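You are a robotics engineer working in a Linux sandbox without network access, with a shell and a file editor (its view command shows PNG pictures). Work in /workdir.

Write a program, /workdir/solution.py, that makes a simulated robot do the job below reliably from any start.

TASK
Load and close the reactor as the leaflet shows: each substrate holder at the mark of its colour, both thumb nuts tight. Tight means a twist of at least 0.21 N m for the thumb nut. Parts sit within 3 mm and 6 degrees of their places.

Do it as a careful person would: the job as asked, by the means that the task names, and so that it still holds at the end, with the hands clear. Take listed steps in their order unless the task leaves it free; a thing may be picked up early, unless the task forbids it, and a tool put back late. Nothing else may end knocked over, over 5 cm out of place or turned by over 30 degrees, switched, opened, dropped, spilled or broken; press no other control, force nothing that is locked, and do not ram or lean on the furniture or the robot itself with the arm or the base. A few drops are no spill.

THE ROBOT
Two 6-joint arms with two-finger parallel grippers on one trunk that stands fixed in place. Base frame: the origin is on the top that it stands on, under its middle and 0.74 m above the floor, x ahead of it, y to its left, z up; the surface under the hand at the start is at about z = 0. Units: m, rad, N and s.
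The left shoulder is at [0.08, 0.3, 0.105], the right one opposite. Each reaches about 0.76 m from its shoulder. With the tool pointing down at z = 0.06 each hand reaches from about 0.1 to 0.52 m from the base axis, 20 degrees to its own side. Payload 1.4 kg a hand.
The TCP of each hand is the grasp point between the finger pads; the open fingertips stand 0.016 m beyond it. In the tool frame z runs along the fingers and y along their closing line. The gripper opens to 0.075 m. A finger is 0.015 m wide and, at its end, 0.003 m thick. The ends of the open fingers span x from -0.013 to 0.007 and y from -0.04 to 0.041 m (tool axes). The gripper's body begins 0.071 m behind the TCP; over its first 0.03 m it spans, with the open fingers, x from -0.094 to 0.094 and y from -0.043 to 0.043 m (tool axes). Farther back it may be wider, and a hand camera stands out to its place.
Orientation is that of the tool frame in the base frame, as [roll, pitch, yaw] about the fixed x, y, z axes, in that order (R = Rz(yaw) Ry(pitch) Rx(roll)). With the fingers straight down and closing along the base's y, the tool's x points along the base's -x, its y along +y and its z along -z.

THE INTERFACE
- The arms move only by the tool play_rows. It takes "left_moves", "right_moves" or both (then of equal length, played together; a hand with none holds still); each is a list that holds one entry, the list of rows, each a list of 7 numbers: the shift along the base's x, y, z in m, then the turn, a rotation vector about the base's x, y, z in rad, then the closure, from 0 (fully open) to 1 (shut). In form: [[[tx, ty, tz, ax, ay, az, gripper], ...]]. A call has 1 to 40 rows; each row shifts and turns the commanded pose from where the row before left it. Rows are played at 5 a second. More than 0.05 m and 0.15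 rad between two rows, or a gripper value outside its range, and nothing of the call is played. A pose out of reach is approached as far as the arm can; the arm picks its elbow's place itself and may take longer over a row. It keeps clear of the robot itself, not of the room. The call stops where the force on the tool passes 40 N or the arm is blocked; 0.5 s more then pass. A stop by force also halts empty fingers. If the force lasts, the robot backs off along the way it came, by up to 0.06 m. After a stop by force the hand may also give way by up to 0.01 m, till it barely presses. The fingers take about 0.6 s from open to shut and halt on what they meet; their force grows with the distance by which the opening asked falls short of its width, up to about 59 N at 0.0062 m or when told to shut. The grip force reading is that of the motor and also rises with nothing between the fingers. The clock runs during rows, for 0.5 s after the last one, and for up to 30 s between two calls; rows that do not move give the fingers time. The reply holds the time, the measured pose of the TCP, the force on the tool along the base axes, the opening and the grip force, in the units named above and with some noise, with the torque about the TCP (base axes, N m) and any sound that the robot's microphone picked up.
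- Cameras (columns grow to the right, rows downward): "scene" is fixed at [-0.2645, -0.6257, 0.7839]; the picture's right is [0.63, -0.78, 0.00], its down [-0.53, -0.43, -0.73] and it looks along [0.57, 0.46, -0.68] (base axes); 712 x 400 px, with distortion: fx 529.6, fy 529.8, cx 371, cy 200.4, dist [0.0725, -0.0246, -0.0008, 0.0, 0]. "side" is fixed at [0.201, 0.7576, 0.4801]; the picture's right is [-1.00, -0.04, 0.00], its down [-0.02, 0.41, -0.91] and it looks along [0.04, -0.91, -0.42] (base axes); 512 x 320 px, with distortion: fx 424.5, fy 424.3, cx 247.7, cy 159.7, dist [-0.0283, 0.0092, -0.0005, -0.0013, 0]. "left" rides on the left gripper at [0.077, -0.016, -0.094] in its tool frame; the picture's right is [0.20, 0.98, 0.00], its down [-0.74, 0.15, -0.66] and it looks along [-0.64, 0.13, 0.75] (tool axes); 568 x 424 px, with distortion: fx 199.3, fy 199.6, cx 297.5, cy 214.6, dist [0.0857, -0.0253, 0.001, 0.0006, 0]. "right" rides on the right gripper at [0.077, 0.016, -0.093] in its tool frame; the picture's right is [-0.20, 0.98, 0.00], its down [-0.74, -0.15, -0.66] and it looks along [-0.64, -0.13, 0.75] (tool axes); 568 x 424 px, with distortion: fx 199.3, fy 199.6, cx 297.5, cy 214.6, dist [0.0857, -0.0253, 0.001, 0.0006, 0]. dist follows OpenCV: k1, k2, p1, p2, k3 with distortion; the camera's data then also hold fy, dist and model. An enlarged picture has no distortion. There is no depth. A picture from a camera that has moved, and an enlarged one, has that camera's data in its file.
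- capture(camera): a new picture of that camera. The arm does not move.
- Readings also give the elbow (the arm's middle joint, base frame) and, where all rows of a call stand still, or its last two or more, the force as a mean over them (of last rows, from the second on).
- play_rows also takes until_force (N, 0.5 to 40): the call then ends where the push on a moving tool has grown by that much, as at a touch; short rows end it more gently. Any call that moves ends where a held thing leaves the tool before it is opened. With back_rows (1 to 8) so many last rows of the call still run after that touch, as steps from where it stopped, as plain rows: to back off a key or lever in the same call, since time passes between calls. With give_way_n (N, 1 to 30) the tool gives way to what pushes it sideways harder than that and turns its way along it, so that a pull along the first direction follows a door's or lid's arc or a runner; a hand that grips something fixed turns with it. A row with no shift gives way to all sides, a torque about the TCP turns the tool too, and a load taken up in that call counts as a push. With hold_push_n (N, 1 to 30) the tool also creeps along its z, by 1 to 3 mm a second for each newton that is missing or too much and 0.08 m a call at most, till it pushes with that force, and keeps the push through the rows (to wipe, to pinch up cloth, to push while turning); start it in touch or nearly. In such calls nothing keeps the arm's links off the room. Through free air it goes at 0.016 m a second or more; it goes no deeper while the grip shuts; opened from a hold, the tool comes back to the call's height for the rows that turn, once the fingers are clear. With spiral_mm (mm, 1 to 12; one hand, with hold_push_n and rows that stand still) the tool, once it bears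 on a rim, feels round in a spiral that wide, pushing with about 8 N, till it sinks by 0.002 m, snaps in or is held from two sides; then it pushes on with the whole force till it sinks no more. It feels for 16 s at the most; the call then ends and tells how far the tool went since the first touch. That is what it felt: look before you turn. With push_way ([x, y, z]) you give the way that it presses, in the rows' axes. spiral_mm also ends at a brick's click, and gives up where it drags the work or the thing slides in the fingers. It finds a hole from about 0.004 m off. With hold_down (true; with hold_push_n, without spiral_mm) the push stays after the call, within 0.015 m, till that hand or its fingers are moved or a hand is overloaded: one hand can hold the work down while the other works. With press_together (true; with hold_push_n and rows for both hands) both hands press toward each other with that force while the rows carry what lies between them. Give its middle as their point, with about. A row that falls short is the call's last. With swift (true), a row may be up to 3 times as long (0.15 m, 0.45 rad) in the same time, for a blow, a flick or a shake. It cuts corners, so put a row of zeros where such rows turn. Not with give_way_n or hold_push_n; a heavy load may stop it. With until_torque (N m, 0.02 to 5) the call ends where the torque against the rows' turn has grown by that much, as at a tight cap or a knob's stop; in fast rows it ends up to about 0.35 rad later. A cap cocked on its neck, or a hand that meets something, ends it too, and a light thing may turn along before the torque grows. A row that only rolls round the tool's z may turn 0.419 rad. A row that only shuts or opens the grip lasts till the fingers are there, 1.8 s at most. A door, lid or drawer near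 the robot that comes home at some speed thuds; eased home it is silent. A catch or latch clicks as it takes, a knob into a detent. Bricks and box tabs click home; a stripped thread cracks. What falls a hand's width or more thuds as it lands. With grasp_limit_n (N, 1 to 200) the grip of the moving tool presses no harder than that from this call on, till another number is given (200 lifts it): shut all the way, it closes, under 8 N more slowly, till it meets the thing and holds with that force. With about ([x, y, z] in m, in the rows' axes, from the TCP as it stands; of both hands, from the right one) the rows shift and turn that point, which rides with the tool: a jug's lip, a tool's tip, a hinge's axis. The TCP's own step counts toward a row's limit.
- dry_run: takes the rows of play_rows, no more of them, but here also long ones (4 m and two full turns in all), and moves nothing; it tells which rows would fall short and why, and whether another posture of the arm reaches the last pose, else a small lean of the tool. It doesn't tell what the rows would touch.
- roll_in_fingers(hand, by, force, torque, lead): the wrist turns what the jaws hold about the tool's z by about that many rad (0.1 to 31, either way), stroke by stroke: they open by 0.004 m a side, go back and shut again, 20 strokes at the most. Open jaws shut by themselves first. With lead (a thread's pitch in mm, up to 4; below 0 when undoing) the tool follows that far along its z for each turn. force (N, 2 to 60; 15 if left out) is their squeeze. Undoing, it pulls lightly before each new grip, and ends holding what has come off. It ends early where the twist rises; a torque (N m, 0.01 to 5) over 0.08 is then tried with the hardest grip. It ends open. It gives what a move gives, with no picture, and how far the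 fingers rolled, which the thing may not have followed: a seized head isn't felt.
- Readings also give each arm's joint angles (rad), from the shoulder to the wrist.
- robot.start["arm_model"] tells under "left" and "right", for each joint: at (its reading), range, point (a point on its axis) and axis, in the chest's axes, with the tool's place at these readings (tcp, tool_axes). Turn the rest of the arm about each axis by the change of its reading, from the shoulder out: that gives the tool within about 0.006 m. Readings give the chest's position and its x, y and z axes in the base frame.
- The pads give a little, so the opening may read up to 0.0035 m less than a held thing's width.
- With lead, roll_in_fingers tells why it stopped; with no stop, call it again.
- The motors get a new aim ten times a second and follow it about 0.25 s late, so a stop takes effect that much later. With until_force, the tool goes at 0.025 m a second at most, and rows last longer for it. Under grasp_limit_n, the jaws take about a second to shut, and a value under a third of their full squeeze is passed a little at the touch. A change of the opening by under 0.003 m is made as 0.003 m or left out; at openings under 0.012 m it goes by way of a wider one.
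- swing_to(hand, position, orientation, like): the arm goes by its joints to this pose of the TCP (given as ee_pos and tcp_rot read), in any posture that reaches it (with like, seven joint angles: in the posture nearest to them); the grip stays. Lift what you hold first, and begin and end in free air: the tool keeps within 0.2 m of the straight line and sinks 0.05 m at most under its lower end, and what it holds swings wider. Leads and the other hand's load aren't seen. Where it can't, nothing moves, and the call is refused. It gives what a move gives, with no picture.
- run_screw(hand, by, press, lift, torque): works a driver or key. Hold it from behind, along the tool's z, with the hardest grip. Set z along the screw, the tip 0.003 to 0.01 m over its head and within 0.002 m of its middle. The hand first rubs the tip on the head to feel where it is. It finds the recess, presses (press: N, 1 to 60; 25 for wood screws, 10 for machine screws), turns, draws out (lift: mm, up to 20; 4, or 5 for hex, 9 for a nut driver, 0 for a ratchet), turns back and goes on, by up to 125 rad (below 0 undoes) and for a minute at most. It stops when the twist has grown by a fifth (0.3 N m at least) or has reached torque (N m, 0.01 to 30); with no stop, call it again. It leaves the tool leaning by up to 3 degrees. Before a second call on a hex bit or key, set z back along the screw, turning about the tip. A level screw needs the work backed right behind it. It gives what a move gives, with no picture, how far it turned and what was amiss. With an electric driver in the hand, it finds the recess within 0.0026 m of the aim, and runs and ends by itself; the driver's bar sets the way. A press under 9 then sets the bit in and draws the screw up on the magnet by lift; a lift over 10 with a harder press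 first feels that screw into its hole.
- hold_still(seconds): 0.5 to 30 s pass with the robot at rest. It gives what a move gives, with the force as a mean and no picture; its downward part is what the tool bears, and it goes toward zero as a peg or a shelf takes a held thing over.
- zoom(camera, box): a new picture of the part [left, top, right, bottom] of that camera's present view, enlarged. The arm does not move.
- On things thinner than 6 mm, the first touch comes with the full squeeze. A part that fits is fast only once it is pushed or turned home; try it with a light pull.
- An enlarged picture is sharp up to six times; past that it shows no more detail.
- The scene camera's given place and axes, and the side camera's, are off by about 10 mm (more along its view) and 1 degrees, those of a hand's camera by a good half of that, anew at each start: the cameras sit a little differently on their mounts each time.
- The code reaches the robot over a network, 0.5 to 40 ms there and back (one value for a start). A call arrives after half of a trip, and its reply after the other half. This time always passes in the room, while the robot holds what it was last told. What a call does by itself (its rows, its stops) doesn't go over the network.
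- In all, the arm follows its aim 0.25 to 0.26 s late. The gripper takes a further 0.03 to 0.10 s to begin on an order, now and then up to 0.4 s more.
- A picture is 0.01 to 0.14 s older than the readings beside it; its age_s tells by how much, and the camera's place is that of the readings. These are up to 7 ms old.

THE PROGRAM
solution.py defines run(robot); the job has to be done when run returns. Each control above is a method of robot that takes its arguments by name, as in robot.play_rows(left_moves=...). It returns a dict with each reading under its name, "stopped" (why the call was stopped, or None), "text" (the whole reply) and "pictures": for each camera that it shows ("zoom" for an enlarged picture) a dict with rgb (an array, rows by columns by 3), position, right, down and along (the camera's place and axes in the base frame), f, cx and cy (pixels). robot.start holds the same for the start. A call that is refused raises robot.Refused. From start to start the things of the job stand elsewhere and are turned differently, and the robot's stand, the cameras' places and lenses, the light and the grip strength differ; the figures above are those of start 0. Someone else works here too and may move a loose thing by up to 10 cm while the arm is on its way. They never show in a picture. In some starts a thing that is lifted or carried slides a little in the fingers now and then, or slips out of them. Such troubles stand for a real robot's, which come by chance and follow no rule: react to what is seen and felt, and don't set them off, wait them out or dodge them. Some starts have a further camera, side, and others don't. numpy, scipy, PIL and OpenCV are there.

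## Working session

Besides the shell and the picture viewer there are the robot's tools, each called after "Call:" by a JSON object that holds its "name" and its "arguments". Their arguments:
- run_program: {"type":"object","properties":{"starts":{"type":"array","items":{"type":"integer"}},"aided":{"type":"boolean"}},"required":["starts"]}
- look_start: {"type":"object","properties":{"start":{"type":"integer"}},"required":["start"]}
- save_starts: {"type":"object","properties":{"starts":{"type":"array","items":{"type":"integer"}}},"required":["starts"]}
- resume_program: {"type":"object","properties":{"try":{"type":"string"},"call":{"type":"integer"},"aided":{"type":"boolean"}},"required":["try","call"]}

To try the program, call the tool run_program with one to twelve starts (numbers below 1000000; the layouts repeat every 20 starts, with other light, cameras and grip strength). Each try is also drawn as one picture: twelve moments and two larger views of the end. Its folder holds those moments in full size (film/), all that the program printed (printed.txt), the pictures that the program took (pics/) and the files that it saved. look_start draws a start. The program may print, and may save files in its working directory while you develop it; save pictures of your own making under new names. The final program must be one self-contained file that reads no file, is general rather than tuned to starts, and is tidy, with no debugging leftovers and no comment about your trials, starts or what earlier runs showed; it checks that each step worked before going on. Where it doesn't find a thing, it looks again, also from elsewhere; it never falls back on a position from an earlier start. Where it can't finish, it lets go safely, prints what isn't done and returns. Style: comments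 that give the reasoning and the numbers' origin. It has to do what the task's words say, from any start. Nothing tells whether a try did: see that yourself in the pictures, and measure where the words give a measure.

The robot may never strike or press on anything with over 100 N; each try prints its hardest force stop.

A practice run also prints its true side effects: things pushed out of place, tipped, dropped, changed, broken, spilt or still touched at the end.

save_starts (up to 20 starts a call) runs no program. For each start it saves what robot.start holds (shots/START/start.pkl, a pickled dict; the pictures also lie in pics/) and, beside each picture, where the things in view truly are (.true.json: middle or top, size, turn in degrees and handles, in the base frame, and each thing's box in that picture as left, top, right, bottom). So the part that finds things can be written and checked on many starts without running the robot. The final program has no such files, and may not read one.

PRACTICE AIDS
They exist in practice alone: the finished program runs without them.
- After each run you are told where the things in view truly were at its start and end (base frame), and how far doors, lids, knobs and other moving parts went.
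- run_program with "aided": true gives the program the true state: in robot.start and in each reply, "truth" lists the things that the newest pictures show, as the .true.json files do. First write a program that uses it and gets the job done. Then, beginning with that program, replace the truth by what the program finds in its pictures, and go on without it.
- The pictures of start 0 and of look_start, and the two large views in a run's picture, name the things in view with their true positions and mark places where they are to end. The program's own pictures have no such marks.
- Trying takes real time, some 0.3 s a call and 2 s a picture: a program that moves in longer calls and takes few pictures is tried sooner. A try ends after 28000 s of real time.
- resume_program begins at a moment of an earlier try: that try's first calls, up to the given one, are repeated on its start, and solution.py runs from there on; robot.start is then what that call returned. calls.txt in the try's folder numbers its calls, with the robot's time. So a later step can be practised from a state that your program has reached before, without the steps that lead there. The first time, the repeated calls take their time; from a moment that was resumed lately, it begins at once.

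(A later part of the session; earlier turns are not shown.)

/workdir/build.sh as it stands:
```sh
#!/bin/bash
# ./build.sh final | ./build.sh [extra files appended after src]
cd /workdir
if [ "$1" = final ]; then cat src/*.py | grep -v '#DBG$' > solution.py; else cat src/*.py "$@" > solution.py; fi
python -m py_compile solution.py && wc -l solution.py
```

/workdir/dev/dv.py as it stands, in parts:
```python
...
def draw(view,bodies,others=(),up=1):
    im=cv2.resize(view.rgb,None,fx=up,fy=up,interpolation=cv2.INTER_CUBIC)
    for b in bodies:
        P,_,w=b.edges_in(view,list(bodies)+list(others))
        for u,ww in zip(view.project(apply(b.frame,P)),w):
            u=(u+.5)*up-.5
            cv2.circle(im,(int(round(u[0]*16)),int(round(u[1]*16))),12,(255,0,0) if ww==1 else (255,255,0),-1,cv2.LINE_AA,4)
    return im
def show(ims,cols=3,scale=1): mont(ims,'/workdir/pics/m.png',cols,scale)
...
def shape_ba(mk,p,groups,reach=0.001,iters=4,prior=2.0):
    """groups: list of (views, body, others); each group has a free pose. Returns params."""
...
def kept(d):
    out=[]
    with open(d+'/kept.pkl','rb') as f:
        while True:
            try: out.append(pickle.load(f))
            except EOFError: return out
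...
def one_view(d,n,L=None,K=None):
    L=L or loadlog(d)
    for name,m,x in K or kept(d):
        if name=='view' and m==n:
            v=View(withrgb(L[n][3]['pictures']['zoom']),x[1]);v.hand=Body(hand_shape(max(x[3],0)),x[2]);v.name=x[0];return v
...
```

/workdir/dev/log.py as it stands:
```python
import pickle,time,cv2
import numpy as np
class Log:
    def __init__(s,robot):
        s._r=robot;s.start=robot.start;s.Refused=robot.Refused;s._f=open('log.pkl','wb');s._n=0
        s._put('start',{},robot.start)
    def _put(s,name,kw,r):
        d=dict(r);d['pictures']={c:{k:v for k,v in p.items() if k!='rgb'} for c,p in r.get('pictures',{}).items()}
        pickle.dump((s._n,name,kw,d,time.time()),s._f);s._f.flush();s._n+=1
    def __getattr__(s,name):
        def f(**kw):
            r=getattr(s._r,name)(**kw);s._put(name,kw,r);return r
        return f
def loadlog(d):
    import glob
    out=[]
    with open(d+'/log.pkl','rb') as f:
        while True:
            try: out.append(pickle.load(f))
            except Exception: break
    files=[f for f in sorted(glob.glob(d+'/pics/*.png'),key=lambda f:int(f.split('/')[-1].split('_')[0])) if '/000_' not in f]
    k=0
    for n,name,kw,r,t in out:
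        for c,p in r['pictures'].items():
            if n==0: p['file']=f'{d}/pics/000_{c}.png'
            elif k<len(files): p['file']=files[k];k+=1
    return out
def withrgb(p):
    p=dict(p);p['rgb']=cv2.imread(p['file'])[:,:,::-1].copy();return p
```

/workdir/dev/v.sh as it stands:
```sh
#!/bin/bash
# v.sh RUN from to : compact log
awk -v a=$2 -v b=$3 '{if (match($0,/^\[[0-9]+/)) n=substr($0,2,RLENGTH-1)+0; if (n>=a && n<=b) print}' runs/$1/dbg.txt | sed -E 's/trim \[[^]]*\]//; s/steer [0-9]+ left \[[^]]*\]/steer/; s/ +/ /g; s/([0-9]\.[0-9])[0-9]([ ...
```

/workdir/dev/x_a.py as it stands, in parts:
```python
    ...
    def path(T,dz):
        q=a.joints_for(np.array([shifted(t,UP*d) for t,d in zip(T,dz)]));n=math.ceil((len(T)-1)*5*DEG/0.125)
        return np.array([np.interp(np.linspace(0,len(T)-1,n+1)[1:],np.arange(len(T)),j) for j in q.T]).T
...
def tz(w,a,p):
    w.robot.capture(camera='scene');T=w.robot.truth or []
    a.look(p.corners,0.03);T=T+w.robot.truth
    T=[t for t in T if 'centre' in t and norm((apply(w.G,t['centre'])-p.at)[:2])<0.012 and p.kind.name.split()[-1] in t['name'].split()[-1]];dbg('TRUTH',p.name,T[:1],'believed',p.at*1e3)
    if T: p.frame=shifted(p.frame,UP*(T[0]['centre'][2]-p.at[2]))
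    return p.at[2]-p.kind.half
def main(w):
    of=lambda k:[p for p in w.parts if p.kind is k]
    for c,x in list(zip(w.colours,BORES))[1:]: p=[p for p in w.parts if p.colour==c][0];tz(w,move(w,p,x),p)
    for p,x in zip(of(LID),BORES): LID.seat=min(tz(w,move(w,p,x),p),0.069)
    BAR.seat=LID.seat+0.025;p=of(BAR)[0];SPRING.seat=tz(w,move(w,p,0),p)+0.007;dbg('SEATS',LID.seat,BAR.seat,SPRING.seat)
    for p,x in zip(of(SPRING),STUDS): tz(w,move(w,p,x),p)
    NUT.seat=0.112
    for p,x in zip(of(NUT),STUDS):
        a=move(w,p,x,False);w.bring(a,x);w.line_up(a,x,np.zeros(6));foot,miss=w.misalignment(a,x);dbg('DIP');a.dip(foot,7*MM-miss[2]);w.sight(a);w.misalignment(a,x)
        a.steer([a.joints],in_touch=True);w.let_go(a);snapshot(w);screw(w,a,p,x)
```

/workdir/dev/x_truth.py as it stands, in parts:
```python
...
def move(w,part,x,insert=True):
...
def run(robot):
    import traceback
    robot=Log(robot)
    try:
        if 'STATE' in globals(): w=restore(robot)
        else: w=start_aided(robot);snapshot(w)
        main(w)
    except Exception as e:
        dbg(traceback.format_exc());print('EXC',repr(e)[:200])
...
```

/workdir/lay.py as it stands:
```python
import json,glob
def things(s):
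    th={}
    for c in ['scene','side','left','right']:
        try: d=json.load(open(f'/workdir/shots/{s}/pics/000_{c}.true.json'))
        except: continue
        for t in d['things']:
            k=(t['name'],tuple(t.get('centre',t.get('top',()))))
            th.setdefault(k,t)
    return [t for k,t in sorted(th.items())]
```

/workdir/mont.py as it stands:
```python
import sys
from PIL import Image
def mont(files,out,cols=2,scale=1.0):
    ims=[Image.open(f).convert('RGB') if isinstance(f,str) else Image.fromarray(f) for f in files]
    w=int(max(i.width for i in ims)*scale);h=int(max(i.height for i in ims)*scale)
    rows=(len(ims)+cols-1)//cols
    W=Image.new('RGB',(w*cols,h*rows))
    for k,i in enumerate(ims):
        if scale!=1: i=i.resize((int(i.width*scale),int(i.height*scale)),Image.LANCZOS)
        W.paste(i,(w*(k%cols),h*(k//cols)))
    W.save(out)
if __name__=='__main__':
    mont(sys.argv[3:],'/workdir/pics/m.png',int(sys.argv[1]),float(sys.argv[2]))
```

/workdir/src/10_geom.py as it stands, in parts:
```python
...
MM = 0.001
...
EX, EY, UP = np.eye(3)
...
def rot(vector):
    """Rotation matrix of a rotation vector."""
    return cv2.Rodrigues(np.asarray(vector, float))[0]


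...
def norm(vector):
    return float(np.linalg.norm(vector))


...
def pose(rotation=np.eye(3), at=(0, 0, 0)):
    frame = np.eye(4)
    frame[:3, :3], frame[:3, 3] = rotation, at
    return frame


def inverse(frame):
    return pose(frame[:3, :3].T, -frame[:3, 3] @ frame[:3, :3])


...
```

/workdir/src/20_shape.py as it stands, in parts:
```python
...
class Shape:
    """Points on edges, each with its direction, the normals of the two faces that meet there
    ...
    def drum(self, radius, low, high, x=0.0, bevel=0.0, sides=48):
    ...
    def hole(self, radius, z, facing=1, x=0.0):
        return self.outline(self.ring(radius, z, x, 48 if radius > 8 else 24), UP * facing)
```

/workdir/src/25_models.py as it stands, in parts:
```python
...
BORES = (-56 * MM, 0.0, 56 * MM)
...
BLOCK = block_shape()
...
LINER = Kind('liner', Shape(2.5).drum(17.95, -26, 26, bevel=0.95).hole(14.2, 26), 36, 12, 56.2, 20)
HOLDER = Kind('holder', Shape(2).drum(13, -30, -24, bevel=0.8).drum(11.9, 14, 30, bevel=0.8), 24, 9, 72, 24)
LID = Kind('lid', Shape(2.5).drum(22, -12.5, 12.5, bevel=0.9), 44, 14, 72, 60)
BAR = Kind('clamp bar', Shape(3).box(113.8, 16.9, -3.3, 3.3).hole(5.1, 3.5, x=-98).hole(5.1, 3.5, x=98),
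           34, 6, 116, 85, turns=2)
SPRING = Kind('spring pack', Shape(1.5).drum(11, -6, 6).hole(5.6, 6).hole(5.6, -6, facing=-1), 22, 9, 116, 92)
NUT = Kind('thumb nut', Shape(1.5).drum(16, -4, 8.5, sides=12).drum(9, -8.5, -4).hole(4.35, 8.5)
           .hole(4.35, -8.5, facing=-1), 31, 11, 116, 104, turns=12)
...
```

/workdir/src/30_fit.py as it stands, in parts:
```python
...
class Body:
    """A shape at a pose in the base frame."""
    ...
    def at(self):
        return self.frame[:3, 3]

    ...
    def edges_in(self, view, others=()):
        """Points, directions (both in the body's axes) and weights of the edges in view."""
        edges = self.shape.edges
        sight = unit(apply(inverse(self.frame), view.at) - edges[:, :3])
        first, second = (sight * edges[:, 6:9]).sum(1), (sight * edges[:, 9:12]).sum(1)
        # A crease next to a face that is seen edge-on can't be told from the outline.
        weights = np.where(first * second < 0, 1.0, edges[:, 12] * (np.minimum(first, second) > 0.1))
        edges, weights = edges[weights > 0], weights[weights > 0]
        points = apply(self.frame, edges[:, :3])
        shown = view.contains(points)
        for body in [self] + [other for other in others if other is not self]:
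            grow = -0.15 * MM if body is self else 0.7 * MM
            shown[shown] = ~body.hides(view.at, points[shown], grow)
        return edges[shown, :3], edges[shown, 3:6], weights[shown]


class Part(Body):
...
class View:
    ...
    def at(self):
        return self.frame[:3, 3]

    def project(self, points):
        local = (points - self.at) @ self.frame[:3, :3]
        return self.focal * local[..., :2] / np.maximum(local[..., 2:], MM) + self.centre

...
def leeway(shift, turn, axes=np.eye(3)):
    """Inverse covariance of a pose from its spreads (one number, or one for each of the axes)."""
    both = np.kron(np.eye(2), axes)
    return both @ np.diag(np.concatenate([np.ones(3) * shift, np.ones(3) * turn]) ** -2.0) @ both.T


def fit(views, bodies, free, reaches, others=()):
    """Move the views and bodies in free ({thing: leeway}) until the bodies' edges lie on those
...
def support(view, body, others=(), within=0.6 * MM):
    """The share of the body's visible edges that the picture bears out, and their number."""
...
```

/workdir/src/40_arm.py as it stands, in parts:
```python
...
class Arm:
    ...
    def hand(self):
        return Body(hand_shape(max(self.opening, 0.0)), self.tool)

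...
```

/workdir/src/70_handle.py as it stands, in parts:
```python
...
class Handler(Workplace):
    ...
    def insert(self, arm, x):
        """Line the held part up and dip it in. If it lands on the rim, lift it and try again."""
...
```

```bash
cd /workdir && sed -i "s/if 'STATE' in globals(): w=restore(robot)/if robot.start['time']>5: w=restore(robot);w.resumed=True/" dev/x_truth.py && python - <<'E'
p='dev/x_a.py';s=open(p).read()
s=s.replace("""    for c,x in list(zip(w.colours,BORES))[1:]:""","""    r=hasattr(w,'resumed')
    if not r:
        for p,x in zip(of(LINER),BORES): tz(w,move(w,p,x),p)
    for c,x in list(zip(w.colours,BORES))[r:]:""")
open(p,'w').write(s)
E
./build.sh dev/x_state.py dev/x_truth.py dev/x_a.py
```

```text
1452 solution.py
```

Call:
{"name": "resume_program", "arguments": {"try": "017_start6", "call": 272, "aided": true}}

```text
start 6: the program ran to its end; ended at 442 s after 75 calls; force stops 1, the hardest at 64 N; side effects: reactor liner2 is still touched; reactor holder2 is still touched; picture: runs/020_start6/film.png
truly, at the start (base frame, m): reactor block middle [0.26, -0.101, 0.058], turned 121.0 degrees; white liner middle [0.406, 0.231, 0.034], turned -98.0 degrees; blue substrate holder middle [0.243, 0.162, 0.038], turned -104.0 degrees; liner lid middle [0.307, 0.254, 0.021], turned -180.0 degrees; white liner middle [0.374, 0.183, 0.034], turned -98.0 degrees; orange substrate holder middle [0.19, 0.138, 0.038], turned -147.0 degrees; liner lid middle [0.3, 0.193, 0.021], turned -98.0 degrees; white liner middle [0.364, 0.111, 0.034], turned -98.0 degrees; green substrate holder middle [0.223, 0.278, 0.038], turned -137.0 degrees; liner lid middle [0.29, 0.121, 0.021], turned -98.0 degrees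; clamp bar middle [0.371, -0.383, 0.024], turned -89.0 degrees; disc spring pack middle [0.252, -0.275, 0.014], turned -36.0 degrees; disc spring pack middle [0.302, -0.389, 0.014], turned -88.0 degrees; thumb nut middle [0.238, -0.423, 0.017], turned 136.0 degrees; thumb nut middle [0.304, -0.481, 0.017], turned 16.0 degrees; reactor leaflet middle [0.56, -0.299, 0.133], turned -93.0 degrees
truly, at the end (base frame, m): reactor block middle [0.26, -0.101, 0.058], turned 121.0 degrees; white liner middle [0.289, -0.149, 0.046], turned -170.0 degrees; blue substrate holder middle [0.29, -0.149, 0.054], turned -141.0 degrees; liner lid middle [0.307, 0.254, 0.021], turned -180.0 degrees; white liner middle [0.26, -0.101, 0.046], turned 61.0 degrees; orange substrate holder middle [0.259, -0.099, 0.054], turned -148.0 degrees; liner lid middle [0.3, 0.193, 0.021], turned -98.0 degrees; white liner middle [0.231, -0.053, 0.046], turned -163.0 degrees; green substrate holder middle [0.232, -0.053, 0.057], turned -125.0 degrees; liner lid middle [0.29, 0.121, 0.021], turned -98.0 degrees; clamp bar middle [0.371, -0.383, 0.024], turned -89.0 degrees; disc spring pack middle [0.252, -0.275, 0.014], turned -36.0 degrees; disc spring pack middle [0.302, -0.389, 0.014], turned -88.0 degrees; thumb nut middle [0.238, -0.423, 0.017], turned 136.0 degrees; thumb nut middle [0.304, -0.481, 0.017], turned 16.0 degrees; clamp board middle [0.321, -0.384, 0.01], turned -89.0 degrees
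EXC Halted('the left arm stopped: stopped in row 5 (left hand): the force on the tool passed its limit at 64 N (the readings are from after the stop); the commanded pose is now the measured one')
```

```bash
cd /workdir; dev/v.sh 020_start6 30 80 190 | grep -v '^ ' | head -70
```

```text
[30 397s] sight 0.9893 [-3.8 0.1 38.8] [143. 1.] block 0.8924 [ 2.5 0.5 0.0 4.0 -9.7 -0.3]
[30 397s] miss [ 1.5 -1.7 46.7 -0.7 -3.2 0. ] []
[30 397s] PUSH 5
[31 399s] steer [ 0.1 -0.3 2.2] F [ 2. -0.8 4.5] [0.0 0.0 0. ]
[33 399s] sight 1 [-3.9 0.1 38.7] [146. 1.] block 0.894 [ 3.6 0.3 0.9 1.0 -9.2 2.4]
[33 399s] miss [ 0.2 -2.6 49.2 -8.2 4.6 0. ] [([0.259, -0.099, 0.054], 1)]
[33 399s] PUSH 10
[34 401s] steer [ 0.3 -1.7 0.4] F [0.9 1. 9.9] [-0.0 0.0 -0.0]
[36 401s] sight 0.9485 [-3.8 0.1 38.8] [143. 1.] block 0.8874 [ 4.0 -2.4 2.3 -7.4 -12.6 1.4]
[36 401s] miss [ 0.4 -2.5 49.4 -1.3 0.0 0. ] []
[37 403s] steer [-1.0 2.1 -2.3] F [-0.7 0.4 -0.9] [-0.0 -0.0 -0.0]
[39 403s] sight 0.9487 [-3.8 0.1 38.8] [142. 1.] block 0.8724 [ 2.4 0.8 0.0 3.5 -7.4 -1.0]
[39 403s] miss [ 0.5 -2.5 49.3 0.2 -0.5 0. ] []
[40 404s] fingers 0.031 0.0308 0.1
[41 407s] steer [-0.1 -0.1 -0.0] F [-1.3 1. 0.1] [-0.0 0. -0.0]
[43 407s] TRUTH orange holder [{'name': 'orange substrate holder', 'centre': [0.259, -0.099, 0.054], 'size': [0.026, 0.026, 0.0], 'yaw': -148.0, 'tilt': 0, 'foot_top_z': [0.024, 0.084]}] bel
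[43 407s] plan left green holder 0.4189 (0.0, array([-0.01, -0.35, 2.3 , 1.1 , 1.57, 0.6 ]))
[43 407s] plan right green holder inf None
[45 411s] pick green holder (0.9001664227434337, 136) [ -2.9 4.6 -0.8 42.1 -22.0 -0.6 ]
[46 413s] steer [-0.9 0.8 -1.6] F [-0.8 -0.4 0.8] [-0.0 0.0 0.0]
[47 413s] pick green holder (0.8850951435800054, 142) [ 1.2 -0.4 -0.6 2.8 -5.4 -0.2]
[48 415s] steer [1.1 0.5 0.5] F [ 1.6 -0.4 -0.5] [-0.0 0.0 -0.0]
[49 417s] fingers 0 0.0219 53.3
[49 417s] gripped 0.0219 [-1.1 -0.4 36.5 ] [ 17.3 8.3 -999.8]
[50 419s] steer [-0.7 -0.3 2.1] F [-0.7 0. -1.8] [-0.0 -0.0 0.0]
[52 424s] steer [-0.6 -1.6 0.8] F [ 3.7 -5. 2.6] [ 0.0 0.0 -0.0]
[54 424s] sight 0.7765 [-1.1 0.2 36.8] [20. 2.] block 0.9304 [ 1.8 0.8 -0.3 4.2 -0.3 -0.3]
[54 424s] miss [ -2.4 -2.8 -12.6 -16.6 0.4 -0. ] []
[55 426s] steer [-0.6 -1.2 0.5] F [ 0.9 0. -0.7] [ 0.0 -0.0 -0.0]
[57 426s] sight 0.7962 [-1.1 0.2 36.8 ] [22. 0.] block 0.9272 [ 1.5 0.3 -0.0 2.8 -1.6 -2.0]
[57 426s] miss [-0.3 -0.9 -4.6 7.0 6.4 0. ] []
[57 426s] NUDGE [-0.1 -1.2 0. -4.1 -0.1 0. ]
[58 429s] steer [-0.4 0.7 -0.0] F [-0.4 0.8 -1.3] [-0.0 0.0 -0.0]
[58 429s] miss [-0.8 1.2 -4.9 14.5 7.4 0. ] []
[58 429s] NUDGE [-0.6 0.9 0. 2.9 0.5 0. ]
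[59 431s] steer [ 0.2 0.1 -0.0] F [ 0.2 1.2 -0.9] [ 0.0 -0.0 -0.0]
[59 431s] miss [ 0.1 0.4 -4.9 12.1 3.6 -0. ] []
[59 431s] miss [ 0.1 0.4 -4.9 12.1 3.6 -0. ] []
[59 431s] DIP 0
[60 433s] steer [ 0.5 -0.2 -4.4] F [-2.3 2.8 -0.3] [ 0.0 0.0 -0.0]
[62 433s] sight 0.9463 [-0.6 0.1 37.0] [-20. 9.] block 0.9326 [ 2.3 -0.1 0.8 2.1 -3.9 0. ]
[62 433s] miss [ 1.3 2.0 2.0 30.2 -31.8 0. ] []
[62 433s] PUSH 5
[63 435s] steer [ 1.7 1.2 -3.6] F [ 0.2 -0.9 5.9] [-0.0 0.0 0.0]
[65 435s] sight 0.9597 [-0.6 0.1 37.0] [-20. 10.] block 0.9078 [ 3.4 -0.8 1.4 -1.5 -3.3 3.3 ]
[65 435s] miss [ 1.6 2.4 1.8 14.6 -11.7 0. ] []
[65 435s] PUSH 10
[66 437s] steer [ 1.7 0.4 -3.2] F [ 1.1 -1.1 12.5] [ 0.0 0.1 -0.0]
[68 437s] sight 0.9463 [-0.5 0.1 37.0] [-21. 10.] block 0.9029 [ 4.0 -2.4 2.5 -5.9 -6.4 2.6]
[68 437s] miss [ 1.9 2.4 1.8 13.6 -7.2 0. ] [([0.228, -0.056, 0.102], 1)]
[68 437s] PUSH 15
[69 438s] steer [ 1.9 0.9 -2.8 ] F [-0.7 1.8 14.8] [-0.0 0.0 -0.0]
[71 438s] sight 0.9597 [-0.4 0.1 37.0] [-26. 10.] block 0.9008 [ 5.1 -3.5 3.9 -10.0 -10.3 2.8]
[71 438s] miss [ 2.0 2.4 1.9 16.2 -10.9 0. ] []
[71 438s] PUSH 20
[72 440s] steer [ 1.7 0.9 -2.7] F [ 1.4 1.2 20.1] [-0.1 0.1 -0.0]
[74 440s] sight 0.877 [-0.6 0.1 36.9 ] [-7. 11.] block 0.868 [ 7.0 -3.5 5.3 -16.3 -13.4 3.3]
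[74 440s] miss [-0.0 0.5 2.2 1.3 11.1 0. ] []
[74 440s] PUSH 25
[75 442s] REPLY play_rows stopped in row 5 (left hand): the force on the tool passed its limit at 64 N (the readings are from after the stop); the commanded pose is now the measured one ['st
[75 442s] Traceback (most recent call last):
<run_path>.Halted: the left arm stopped: stopped in row 5 (left hand): the force on the tool passed its limit at 64 N (the readings are from after the stop); the commanded pose is now the me
```

```bash
cd /workdir && cat dev/c4.py; python - <<'E'
import sys;sys.path.insert(0,'dev')
from dv import *
d='runs/020_start6';L=loadlog(d);K=kept(d);KK={k.name:k for k in (LINER,HOLDER,LID,BAR,SPRING,NUT)}
ims=[]
for name,n,x in K:
    if name=='sight' and n in (54,57,62):
        v=one_view(d,n,L,K);p=Part(KK[x[0]],x[1]);b=Body(BLOCK,x[2])
        ims+=[v.rgb,draw(v,[p,b],[v.hand])]
show([ims[i] for i in (0,2,4,1,3,5)],3,0.9);print(ims[0].shape)
E
```

```text
import sys;sys.path.insert(0,'/workdir/dev')
from dv import *
d='runs/015_start6';L=loadlog(d);K=kept(d)
for n in (292,295,296,297,298): print(n,L[n][3]['left_joint angles'],L[n][3]['left_width'],L[n][3]['left_contact_force'])
print(L[298][3]['text'][-700:])
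ims=[]
def sightim(d,n,L,K):
    kind,pf,bf=[x for nm,c,x in K if nm=='sight' and c==n][0];v=one_view(d,n,L,K);k={k.name:k for k in (LINER,HOLDER,LID,BAR,SPRING,NUT)}[kind]
    return v.rgb,draw(v,[Part(k,pf),Body(BLOCK,bf),v.hand])
ims+=sightim(d,294,L,K)
d='runs/015_start12';L=loadlog(d);K=kept(d);ims+=sightim(d,94,L,K)
print([i.shape for i in ims]);show(ims,2,1)
(421, 568, 3)
```

View /workdir/pics/m.png

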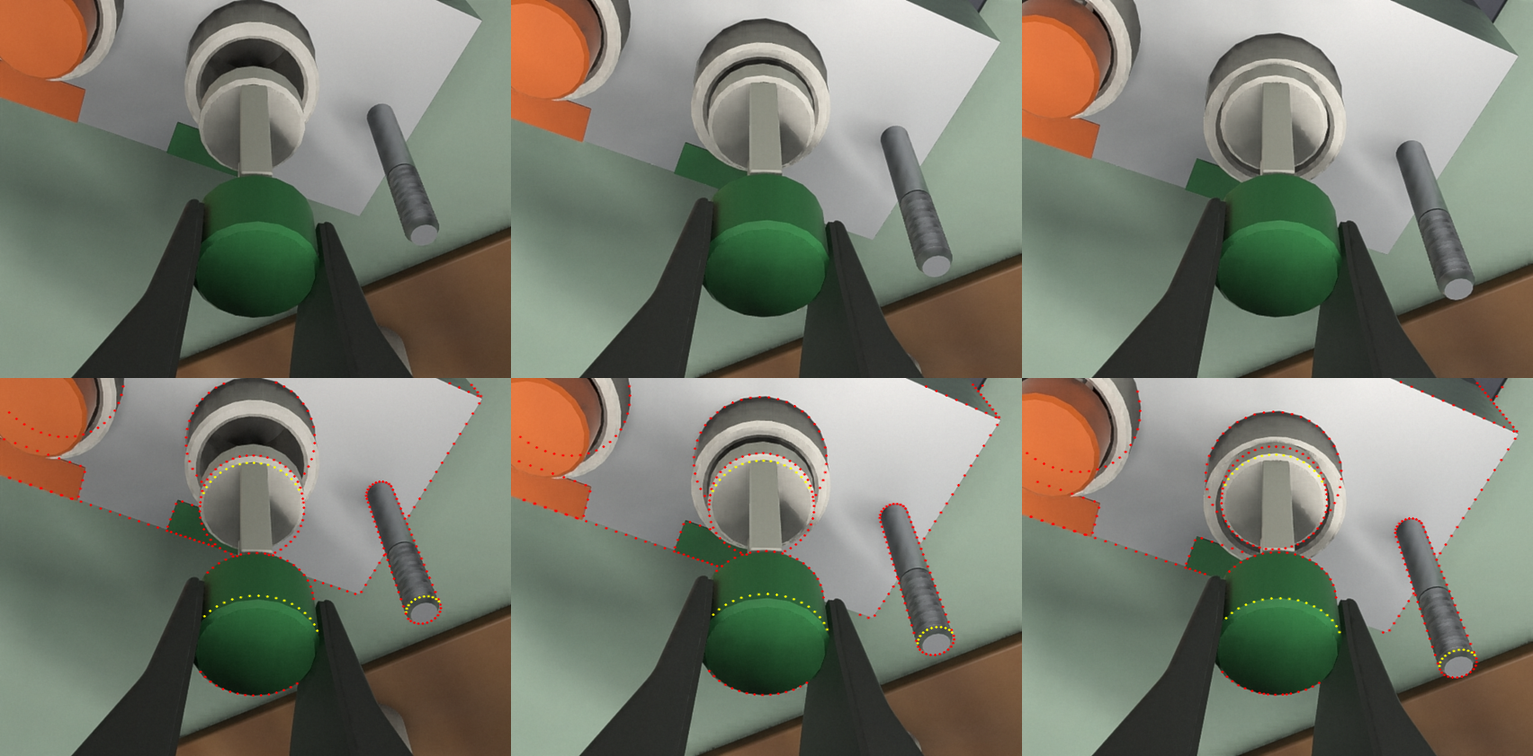

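```bash
cd /workdir && for r in 017_start6 017_start12 016_start12; do echo $r; grep -E "PUSH|DIP| miss|TRUTH" runs/$r/dbg.txt | sed -E 's/ +/ /g' | awk '/DIP/{on=1;printf "\nDIP "} /TRUTH/{on=0} on&&/PUSH/{printf "P%s ",$4} on&&/miss/{gsub(/\[/,"");gsub(/\]/,"");split($0,a," ");printf "(%.1f %.1f %.1f) ",a[4],a[5],a[6]}'; echo; done; grep -E "PUSH|DIP| miss|TRUTH" runs/020_start6/dbg.txt | sed -E 's/ +/ /g' | awk '/DIP/{on=1;printf "\nDIP "} /TRUTH/{on=0} on&&/PUSH/{printf "P%s ",$4} on&&/miss/{gsub(/\[/,"");gsub(/\]/,"");split($0,a," ");printf "(%.1f %.1f %.1f) ",a[4],a[5],a[6]}'
```

```text
017_start6

DIP (0.1 1.5 -0.7) P5 (0.1 1.5 -0.5) P10 (0.1 1.5 -0.6) (0.5 0.5 -3.9) (-0.7 0.9 -4.5) (0.0 0.8 -3.1) (0.0 0.8 -3.1) 
DIP (-0.2 0.7 0.0) P5 (0.1 -0.1 3.4) P5 (-0.0 -0.1 3.3) P10 (-0.3 0.0 3.7) P15 (-0.9 -0.6 35.6) P15 (-0.5 -0.7 35.6) (-2.4 -0.4 36.0) 
DIP (0.1 0.1 2.5) P5 (0.5 -0.0 14.5) P5 (0.6 -0.0 28.7) P5 (0.8 -0.2 35.6) P5 (0.6 -0.1 35.5) P10 (0.6 -0.1 35.6) (0.6 0.0 35.5) 
DIP (0.4 -0.3 6.0) P5 (0.4 -0.3 19.6) P5 (0.7 -0.2 34.9) P5 (0.5 -0.1 35.2) P10 (0.5 -0.1 35.2) (0.4 -0.1 35.2) 
DIP (0.2 -1.4 6.5) P5 (1.4 -1.8 34.2) P5 (-0.6 -1.1 49.0) P5 (-0.5 -0.6 49.2) P10 (-0.5 -0.6 49.1) (-0.8 -0.3 49.1) 
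017_start12

016_start12

DIP (-0.2 -0.6 4.3) (-0.2 -0.6 4.3) P3 (-0.2 -0.5 4.3) P6 (-0.2 -0.5 4.3) P9 (-0.2 -0.7 4.6) P12 (-0.1 -1.5 7.3) P15 (-0.3 -1.4 7.8) P18 (0.2 -3.3 11.0) P21 (0.7 -0.5 19.9) P24 (0.6 -2.0 37.9) P27 (0.7 -2.3 38.2) P12 (-0.1 -1.2 37.5) P0 (0.1 -1.3 38.0) 

DIP (-0.4 -0.6 6.8) P0 (1.2 -2.0 21.2) P0 (1.4 -2.1 34.5) P0 (1.5 -1.8 46.7) P5 (0.3 -2.7 49.3) P10 (0.5 -2.5 49.4) (0.6 -2.5 49.3) 
DIP (1.3 2.0 2.0) P5 (1.6 2.5 1.9) P10 (1.9 2.5 1.9) P15 (2.1 2.5 2.0) P20 (-0.0 0.6 2.2) P25 (0.0 0.0 0.0) 
```

```bash
cd /workdir && python - <<'E'
import sys;sys.path.insert(0,'dev')
from dv import *
for d in ['011_start12','012_start12','013_start12','015_start12','015_start6','015_start0','016_start12','017_start6','017_start12']:
    try: L=loadlog('runs/'+d)
    except Exception as e: print(d,e);continue
    by=None;out=[];last=None
    for n,name,kw,r,t in L:
        for x in r.get('truth') or []:
            if x['name']=='reactor block': by=x['yaw'];bc=np.array(x['centre'])
    for n,name,kw,r,t in L:
        for x in r.get('truth') or []:
            if x['name']=='white liner' and by is not None and norm((np.array(x['centre'])-bc)[:2])<0.062 and 0.047<x['centre'][2]<0.084:
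                k=(round(82.2-x['centre'][2]*1e3),round((x['yaw']-by)%360),round((x['yaw']-by)%15),x['tilt'])
                if k!=last: out.append((n,)+k)
                last=k
    print(d,out)
E
```

```text
011_start12 []
012_start12 [(17, 0, 131, 11, 0), (41, 0, 130, 10, 1), (44, 1, 130, 10, 1), (47, 0, 130, 10, 1), (53, 2, 130, 10, 1), (59, 2, 130, 10, 0)]
013_start12 [(22, -1, 131, 11, 1), (25, 0, 130, 10, 4), (29, 0, 130, 10, 3), (33, 0, 130, 10, 0), (39, 0, 131, 11, 2), (42, 0, 130, 10, 2), (53, -1, 130, 10, 1), (59, 6, 129, 9, 2), (76, 5, 129, 9, 2), (80, 5, 130, 10, 3), (84, 5, 129, 9, 1), (90, 5, 130, 10, 1), (93, 10, 130, 10, 2), (98, 10, 130, 10, 1)]
015_start12 [(92, 2, 350, 5, 0), (96, 2, 350, 5, 1), (114, 0, 350, 5, 3), (124, 3, 350, 5, 2), (131, 3, 350, 5, 3), (137, 2, 350, 5, 3), (146, 0, 351, 6, 3), (149, -1, 350, 5, 3), (151, 3, 350, 5, 2), (173, -1, 350, 5, 3), (179, -1, 350, 5, 2), (193, 2, 350, 5, 0), (196, 2, 350, 5, 1), (213, 0, 349, 4, 1), (218, 0, 350, 5, 1), (223, 0, 349, 4, 1), (247, 0, 350, 5, 0), (259, 0, 349, 4, 0)]
015_start6 [(95, 0, 310, 10, 1), (102, -1, 310, 10, 0), (113, 2, 309, 9, 0), (117, 2, 309, 9, 1), (130, 1, 309, 9, 2), (136, 3, 308, 8, 2), (140, 3, 308, 8, 0), (143, 2, 308, 8, 1), (146, 2, 308, 8, 2), (149, 1, 308, 8, 1), (166, 1, 308, 8, 2), (182, 3, 308, 8, 2), (186, 2, 308, 8, 1), (192, 1, 309, 9, 1), (202, 1, 308, 8, 2), (215, -1, 308, 8, 1), (218, 0, 308, 8, 0), (232, 2, 308, 8, 0), (239, 2, 308, 8, 1), (242, 2, 308, 8, 2), (248, 0, 308, 8, 1), (251, 0, 308, 8, 2), (256, -1, 308, 8, 1), (257, 0, 308, 8, 2), (258, 0, 308, 8, 1), (261, -1, 308, 8, 1), (262, 1, 308, 8, 1), (268, 1, 308, 8, 0), (271, 3, 308, 8, 1), (283, 3, 308, 8, 0), (286, 3, 307, 7, 0), (295, 3, 307, 7, 1), (296, 7, 309, 9, 11), (298, 7, 308, 8, 11)]
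015_start0 []
016_start12 [(20, 3, 350, 5, 1), (23, 3, 350, 5, 0), (32, 6, 350, 5, 1), (38, 10, 350, 5, 0), (41, 18, 350, 5, 3)]
017_start6 [(94, 0, 70, 10, 0), (97, -1, 70, 10, 0), (106, 0, 70, 10, 1), (120, 1, 69, 9, 0), (123, 4, 69, 9, 1), (126, 4, 70, 10, 1), (129, 5, 69, 9, 2), (155, -1, 300, 0, 1), (163, 3, 300, 0, 1), (166, 15, 300, 0, 1), (169, 29, 300, 0, 1), (208, 7, 70, 10, 1), (211, 21, 70, 10, 1)]
017_start12 []
```

```bash
cd /workdir && cat > dev/d1.py <<'E'
import sys;sys.path.insert(0,'dev')
from dv import *
KK={k.name:k for k in (LINER,HOLDER,LID,BAR,SPRING,NUT)}
for d,ns in (('runs/020_start6',(54,57,62,13,16)),('runs/017_start6',(91,94,152,155,195,198))):
  L=loadlog(d);K=kept(d)
  S=[(n,x) for name,n,x in K if name=='sight']
  for m in ns:
        n,x=min(S,key=lambda s:abs(s[0]-m))
        v=one_view(d,n,L,K);p=Part(KK[x[0]],x[1]);b=Body(BLOCK,x[2]);T=v.hand.frame;out=[];t0=time.time()
        for tilt in np.arange(-3,4)*0.025:
            p.frame=T@pose(at=(0,0,0.01))@pose(rot(EY*tilt))@pose(at=(0,0,-0.01))@inverse(T)@x[1]
            fit([v],[p],{p:leeway([3*MM,0.5*MM,2*MM],[0.01,0.1,0.02],T[:3,:3])},[1*MM,0.7*MM,0.4*MM],[v.hand])
            g=inverse(T)@p.frame
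            out.append('%.0f/%.1f:%.2f,%.2f'%(g[0,2]*1e3,g[2,3]*1e3,support(v,p,[v.hand])[0],support(v,p,[v.hand],0.3*MM)[0]))
        print(n,x[0],' '.join(out),'%.2fs'%(time.time()-t0))
E
python dev/d1.py
```

```text
54 holder 84/36.6:0.60,0.50 61/36.8:0.71,0.61 61/36.8:0.71,0.61 20/36.8:0.80,0.71 -20/36.6:0.86,0.71 -34/36.4:0.92,0.81 -34/36.4:0.93,0.82 0.05s
57 holder 85/36.4:0.58,0.48 64/36.5:0.72,0.65 64/36.5:0.72,0.64 24/36.6:0.80,0.67 -16/36.5:0.84,0.68 -33/36.3:0.93,0.82 -63/36.3:0.75,0.56 0.05s
62 holder 61/36.6:0.87,0.67 38/36.5:0.87,0.73 15/37.0:0.92,0.76 -18/36.5:0.88,0.75 -35/36.3:0.92,0.77 -70/36.4:0.74,0.59 -73/36.4:0.72,0.58 0.05s
14 holder 238/37.7:0.78,0.59 213/38.0:0.89,0.70 182/38.5:0.95,0.79 151/38.8:0.92,0.83 140/38.8:0.92,0.78 112/39.1:0.83,0.64 65/39.4:0.75,0.58 0.04s
17 holder 212/38.0:0.83,0.67 188/38.4:0.89,0.74 183/38.4:0.93,0.83 144/38.8:0.95,0.85 94/39.3:0.81,0.69 80/39.2:0.77,0.68 79/39.3:0.78,0.67 0.04s
93 liner 339/32.5:0.73,0.44 264/31.9:0.84,0.71 264/31.9:0.84,0.71 263/31.9:0.84,0.74 253/31.7:0.82,0.72 249/33.0:0.97,0.69 247/33.3:0.93,0.83 0.05s
93 liner 339/32.5:0.73,0.44 264/31.9:0.84,0.71 264/31.9:0.84,0.71 263/31.9:0.84,0.74 253/31.7:0.82,0.72 249/33.0:0.97,0.69 247/33.3:0.93,0.83 0.05s
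154 liner 114/30.4:0.73,0.53 85/29.7:0.81,0.70 84/29.7:0.80,0.69 84/29.7:0.78,0.70 84/29.7:0.78,0.71 84/29.7:0.80,0.69 84/29.7:0.78,0.70 0.05s
154 liner 114/30.4:0.73,0.53 85/29.7:0.81,0.70 84/29.7:0.80,0.69 84/29.7:0.78,0.70 84/29.7:0.78,0.71 84/29.7:0.80,0.69 84/29.7:0.78,0.70 0.04s
201 liner 4/28.0:0.84,0.74 4/28.1:0.84,0.75 4/28.0:0.84,0.75 3/28.1:0.84,0.75 2/28.1:0.85,0.75 -1/28.2:0.85,0.75 -4/28.2:0.84,0.71 0.04s
201 liner 4/28.0:0.84,0.74 4/28.1:0.84,0.75 4/28.0:0.84,0.75 3/28.1:0.84,0.75 2/28.1:0.85,0.75 -1/28.2:0.85,0.75 -4/28.2:0.84,0.71 0.04s
```

```bash
cd /workdir && cat > dev/d2.py <<'E'
import sys;sys.path.insert(0,'dev')
from dv import *
KK={k.name:k for k in (LINER,HOLDER,LID,BAR,SPRING,NUT)};ims=[]
for d,m,tilt in (('runs/020_start6',54,0.06),('runs/020_start6',14,0),('runs/017_start6',154,0)):
        L=loadlog(d);K=kept(d)
        S=[(n,x) for name,n,x in K if name=='sight']
        n,x=min(S,key=lambda s:abs(s[0]-m))
        v=one_view(d,n,L,K);p=Part(KK[x[0]],x[1]);T=v.hand.frame
        p.frame=T@pose(at=(0,0,0.01))@pose(rot(EY*tilt))@pose(at=(0,0,-0.01))@inverse(T)@x[1]
        fit([v],[p],{p:leeway([3*MM,0.5*MM,2*MM],[0.01,0.1,0.02],T[:3,:3])},[1*MM,0.7*MM,0.4*MM],[v.hand])
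        im=draw(v,[p],[v.hand],2);u=v.project(p.corners)*2;lo=np.maximum(u.min(0)-20,0).astype(int);hi=(u.max(0)+20).astype(int)
        ims.append(im[lo[1]:hi[1],lo[0]:hi[0]])
show(ims,3,1)
E
python dev/d2.py && echo ok
```

```text
ok
```

View /workdir/pics/m.png

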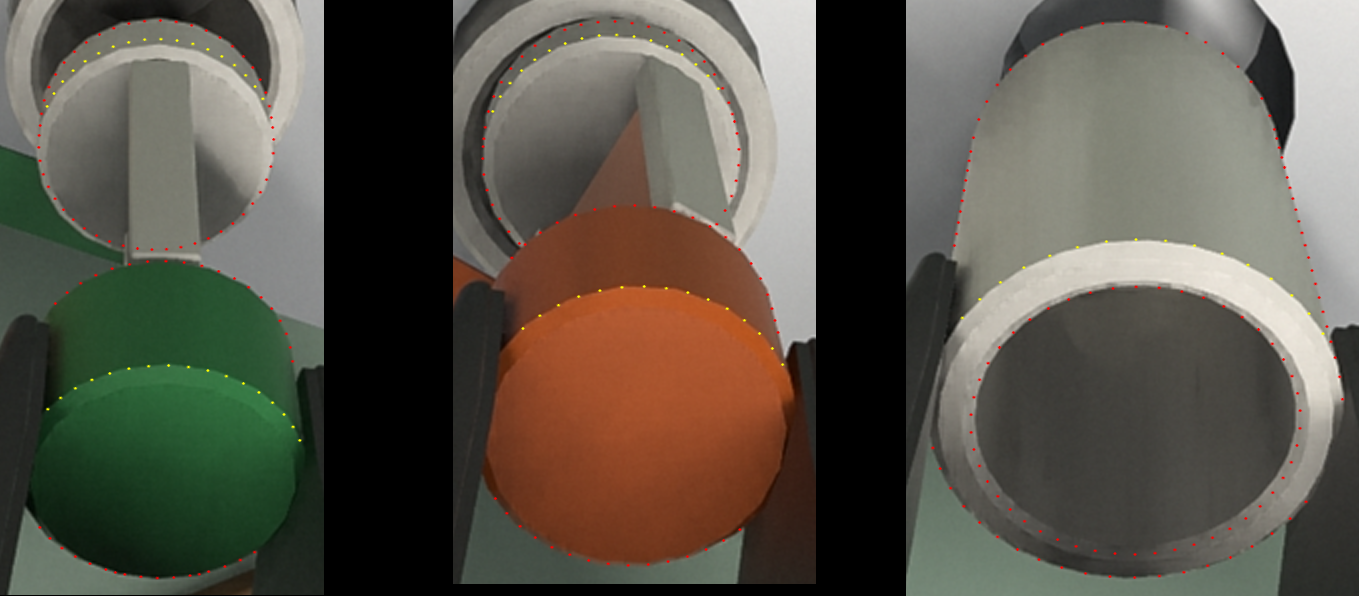

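```bash
cd /workdir && python - <<'E'
p='src/30_fit.py';s=open(p).read()
s=s.replace("""        for body in [self] + [other for other in others if other is not self]:
""","""        for body in [self] * (len(self.shape.solids) > 1) + [other for other in others if other is not self]:
""")
open(p,'w').write(s)
E
cat > dev/d3.py <<'E'
import sys;sys.path.insert(0,'dev')
from dv import *
KK={k.name:k for k in (LINER,HOLDER,LID,BAR,SPRING,NUT)}
G={'holder':[],'liner':[]}
for d in ('runs/020_start6','runs/017_start6','runs/016_start12','runs/017_start12'):
    L=loadlog(d);K=kept(d)
    for name,n,x in K:
        if name!='sight' or x[0] not in G: continue
        k=KK[x[0]];h=x[1][2,3]-x[2][2,3]-k.half-k.entry
        if h>3*MM:
            v=one_view(d,n,L,K);p=Part(k,x[1]);T=v.hand.frame
            if d=='runs/020_start6' and n>50: p.frame=T@pose(at=(0,0,0.01))@pose(rot(EY*0.055))@pose(at=(0,0,-0.01))@inverse(T)@x[1]
            G[x[0]].append(([v],p,[v.hand]))
print({k:len(g) for k,g in G.items()})
z0={k:[g[1].at[2] for g in G[k]] for k in G}
mk=lambda p:Shape(2).drum(p[0],-30,p[1],bevel=p[2]).drum(p[3],p[4],30,bevel=p[5])
shape_ba(mk,[12.9,-23,0.9,11.9,14,0.9],G['holder'],0.0005,6,[0.02,2,.3,0.02,2,.3])
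print([round(support(g[0][0],g[1],g[2],0.3*MM)[0],2) for g in G['holder']],(np.array([g[1].at[2] for g in G['holder']])-z0['holder'])*1e3)
mk=lambda p:Shape(2.5).drum(p[0],-26,26,bevel=p[1]).hole(p[2],p[3])
shape_ba(mk,[17.9,1,13.9,25],G['liner'],0.0005,6,[0.02,.3,1,1])
print([round(support(g[0][0],g[1],g[2],0.3*MM)[0],2) for g in G['liner']],(np.array([g[1].at[2] for g in G['liner']])-z0['liner'])*1e3)
E
python dev/d3.py
```

```text
{'holder': 7, 'liner': 9}
[ 12.89 -22.62   0.74  11.9   14.25   0.79] +- [0.02 0.47 0.24 0.02 0.48 0.24] med px 0.21627143025398254
[0.74, 0.87, 0.87, 0.9, 0.93, 0.92, 0.97] [0.16 0.06 0.62 0.46 0.14 0.   0.05]
[17.9   1.2  13.88 24.8 ] +- [0.02 0.11 0.02 0.12] med px 0.125395730137825
[0.9, 0.95, 0.96, 0.9, 0.91, 0.94, 0.94, 0.21, 0.22] [0.55 0.56 0.56 0.51 0.6  0.41 0.41 1.25 1.52]
```

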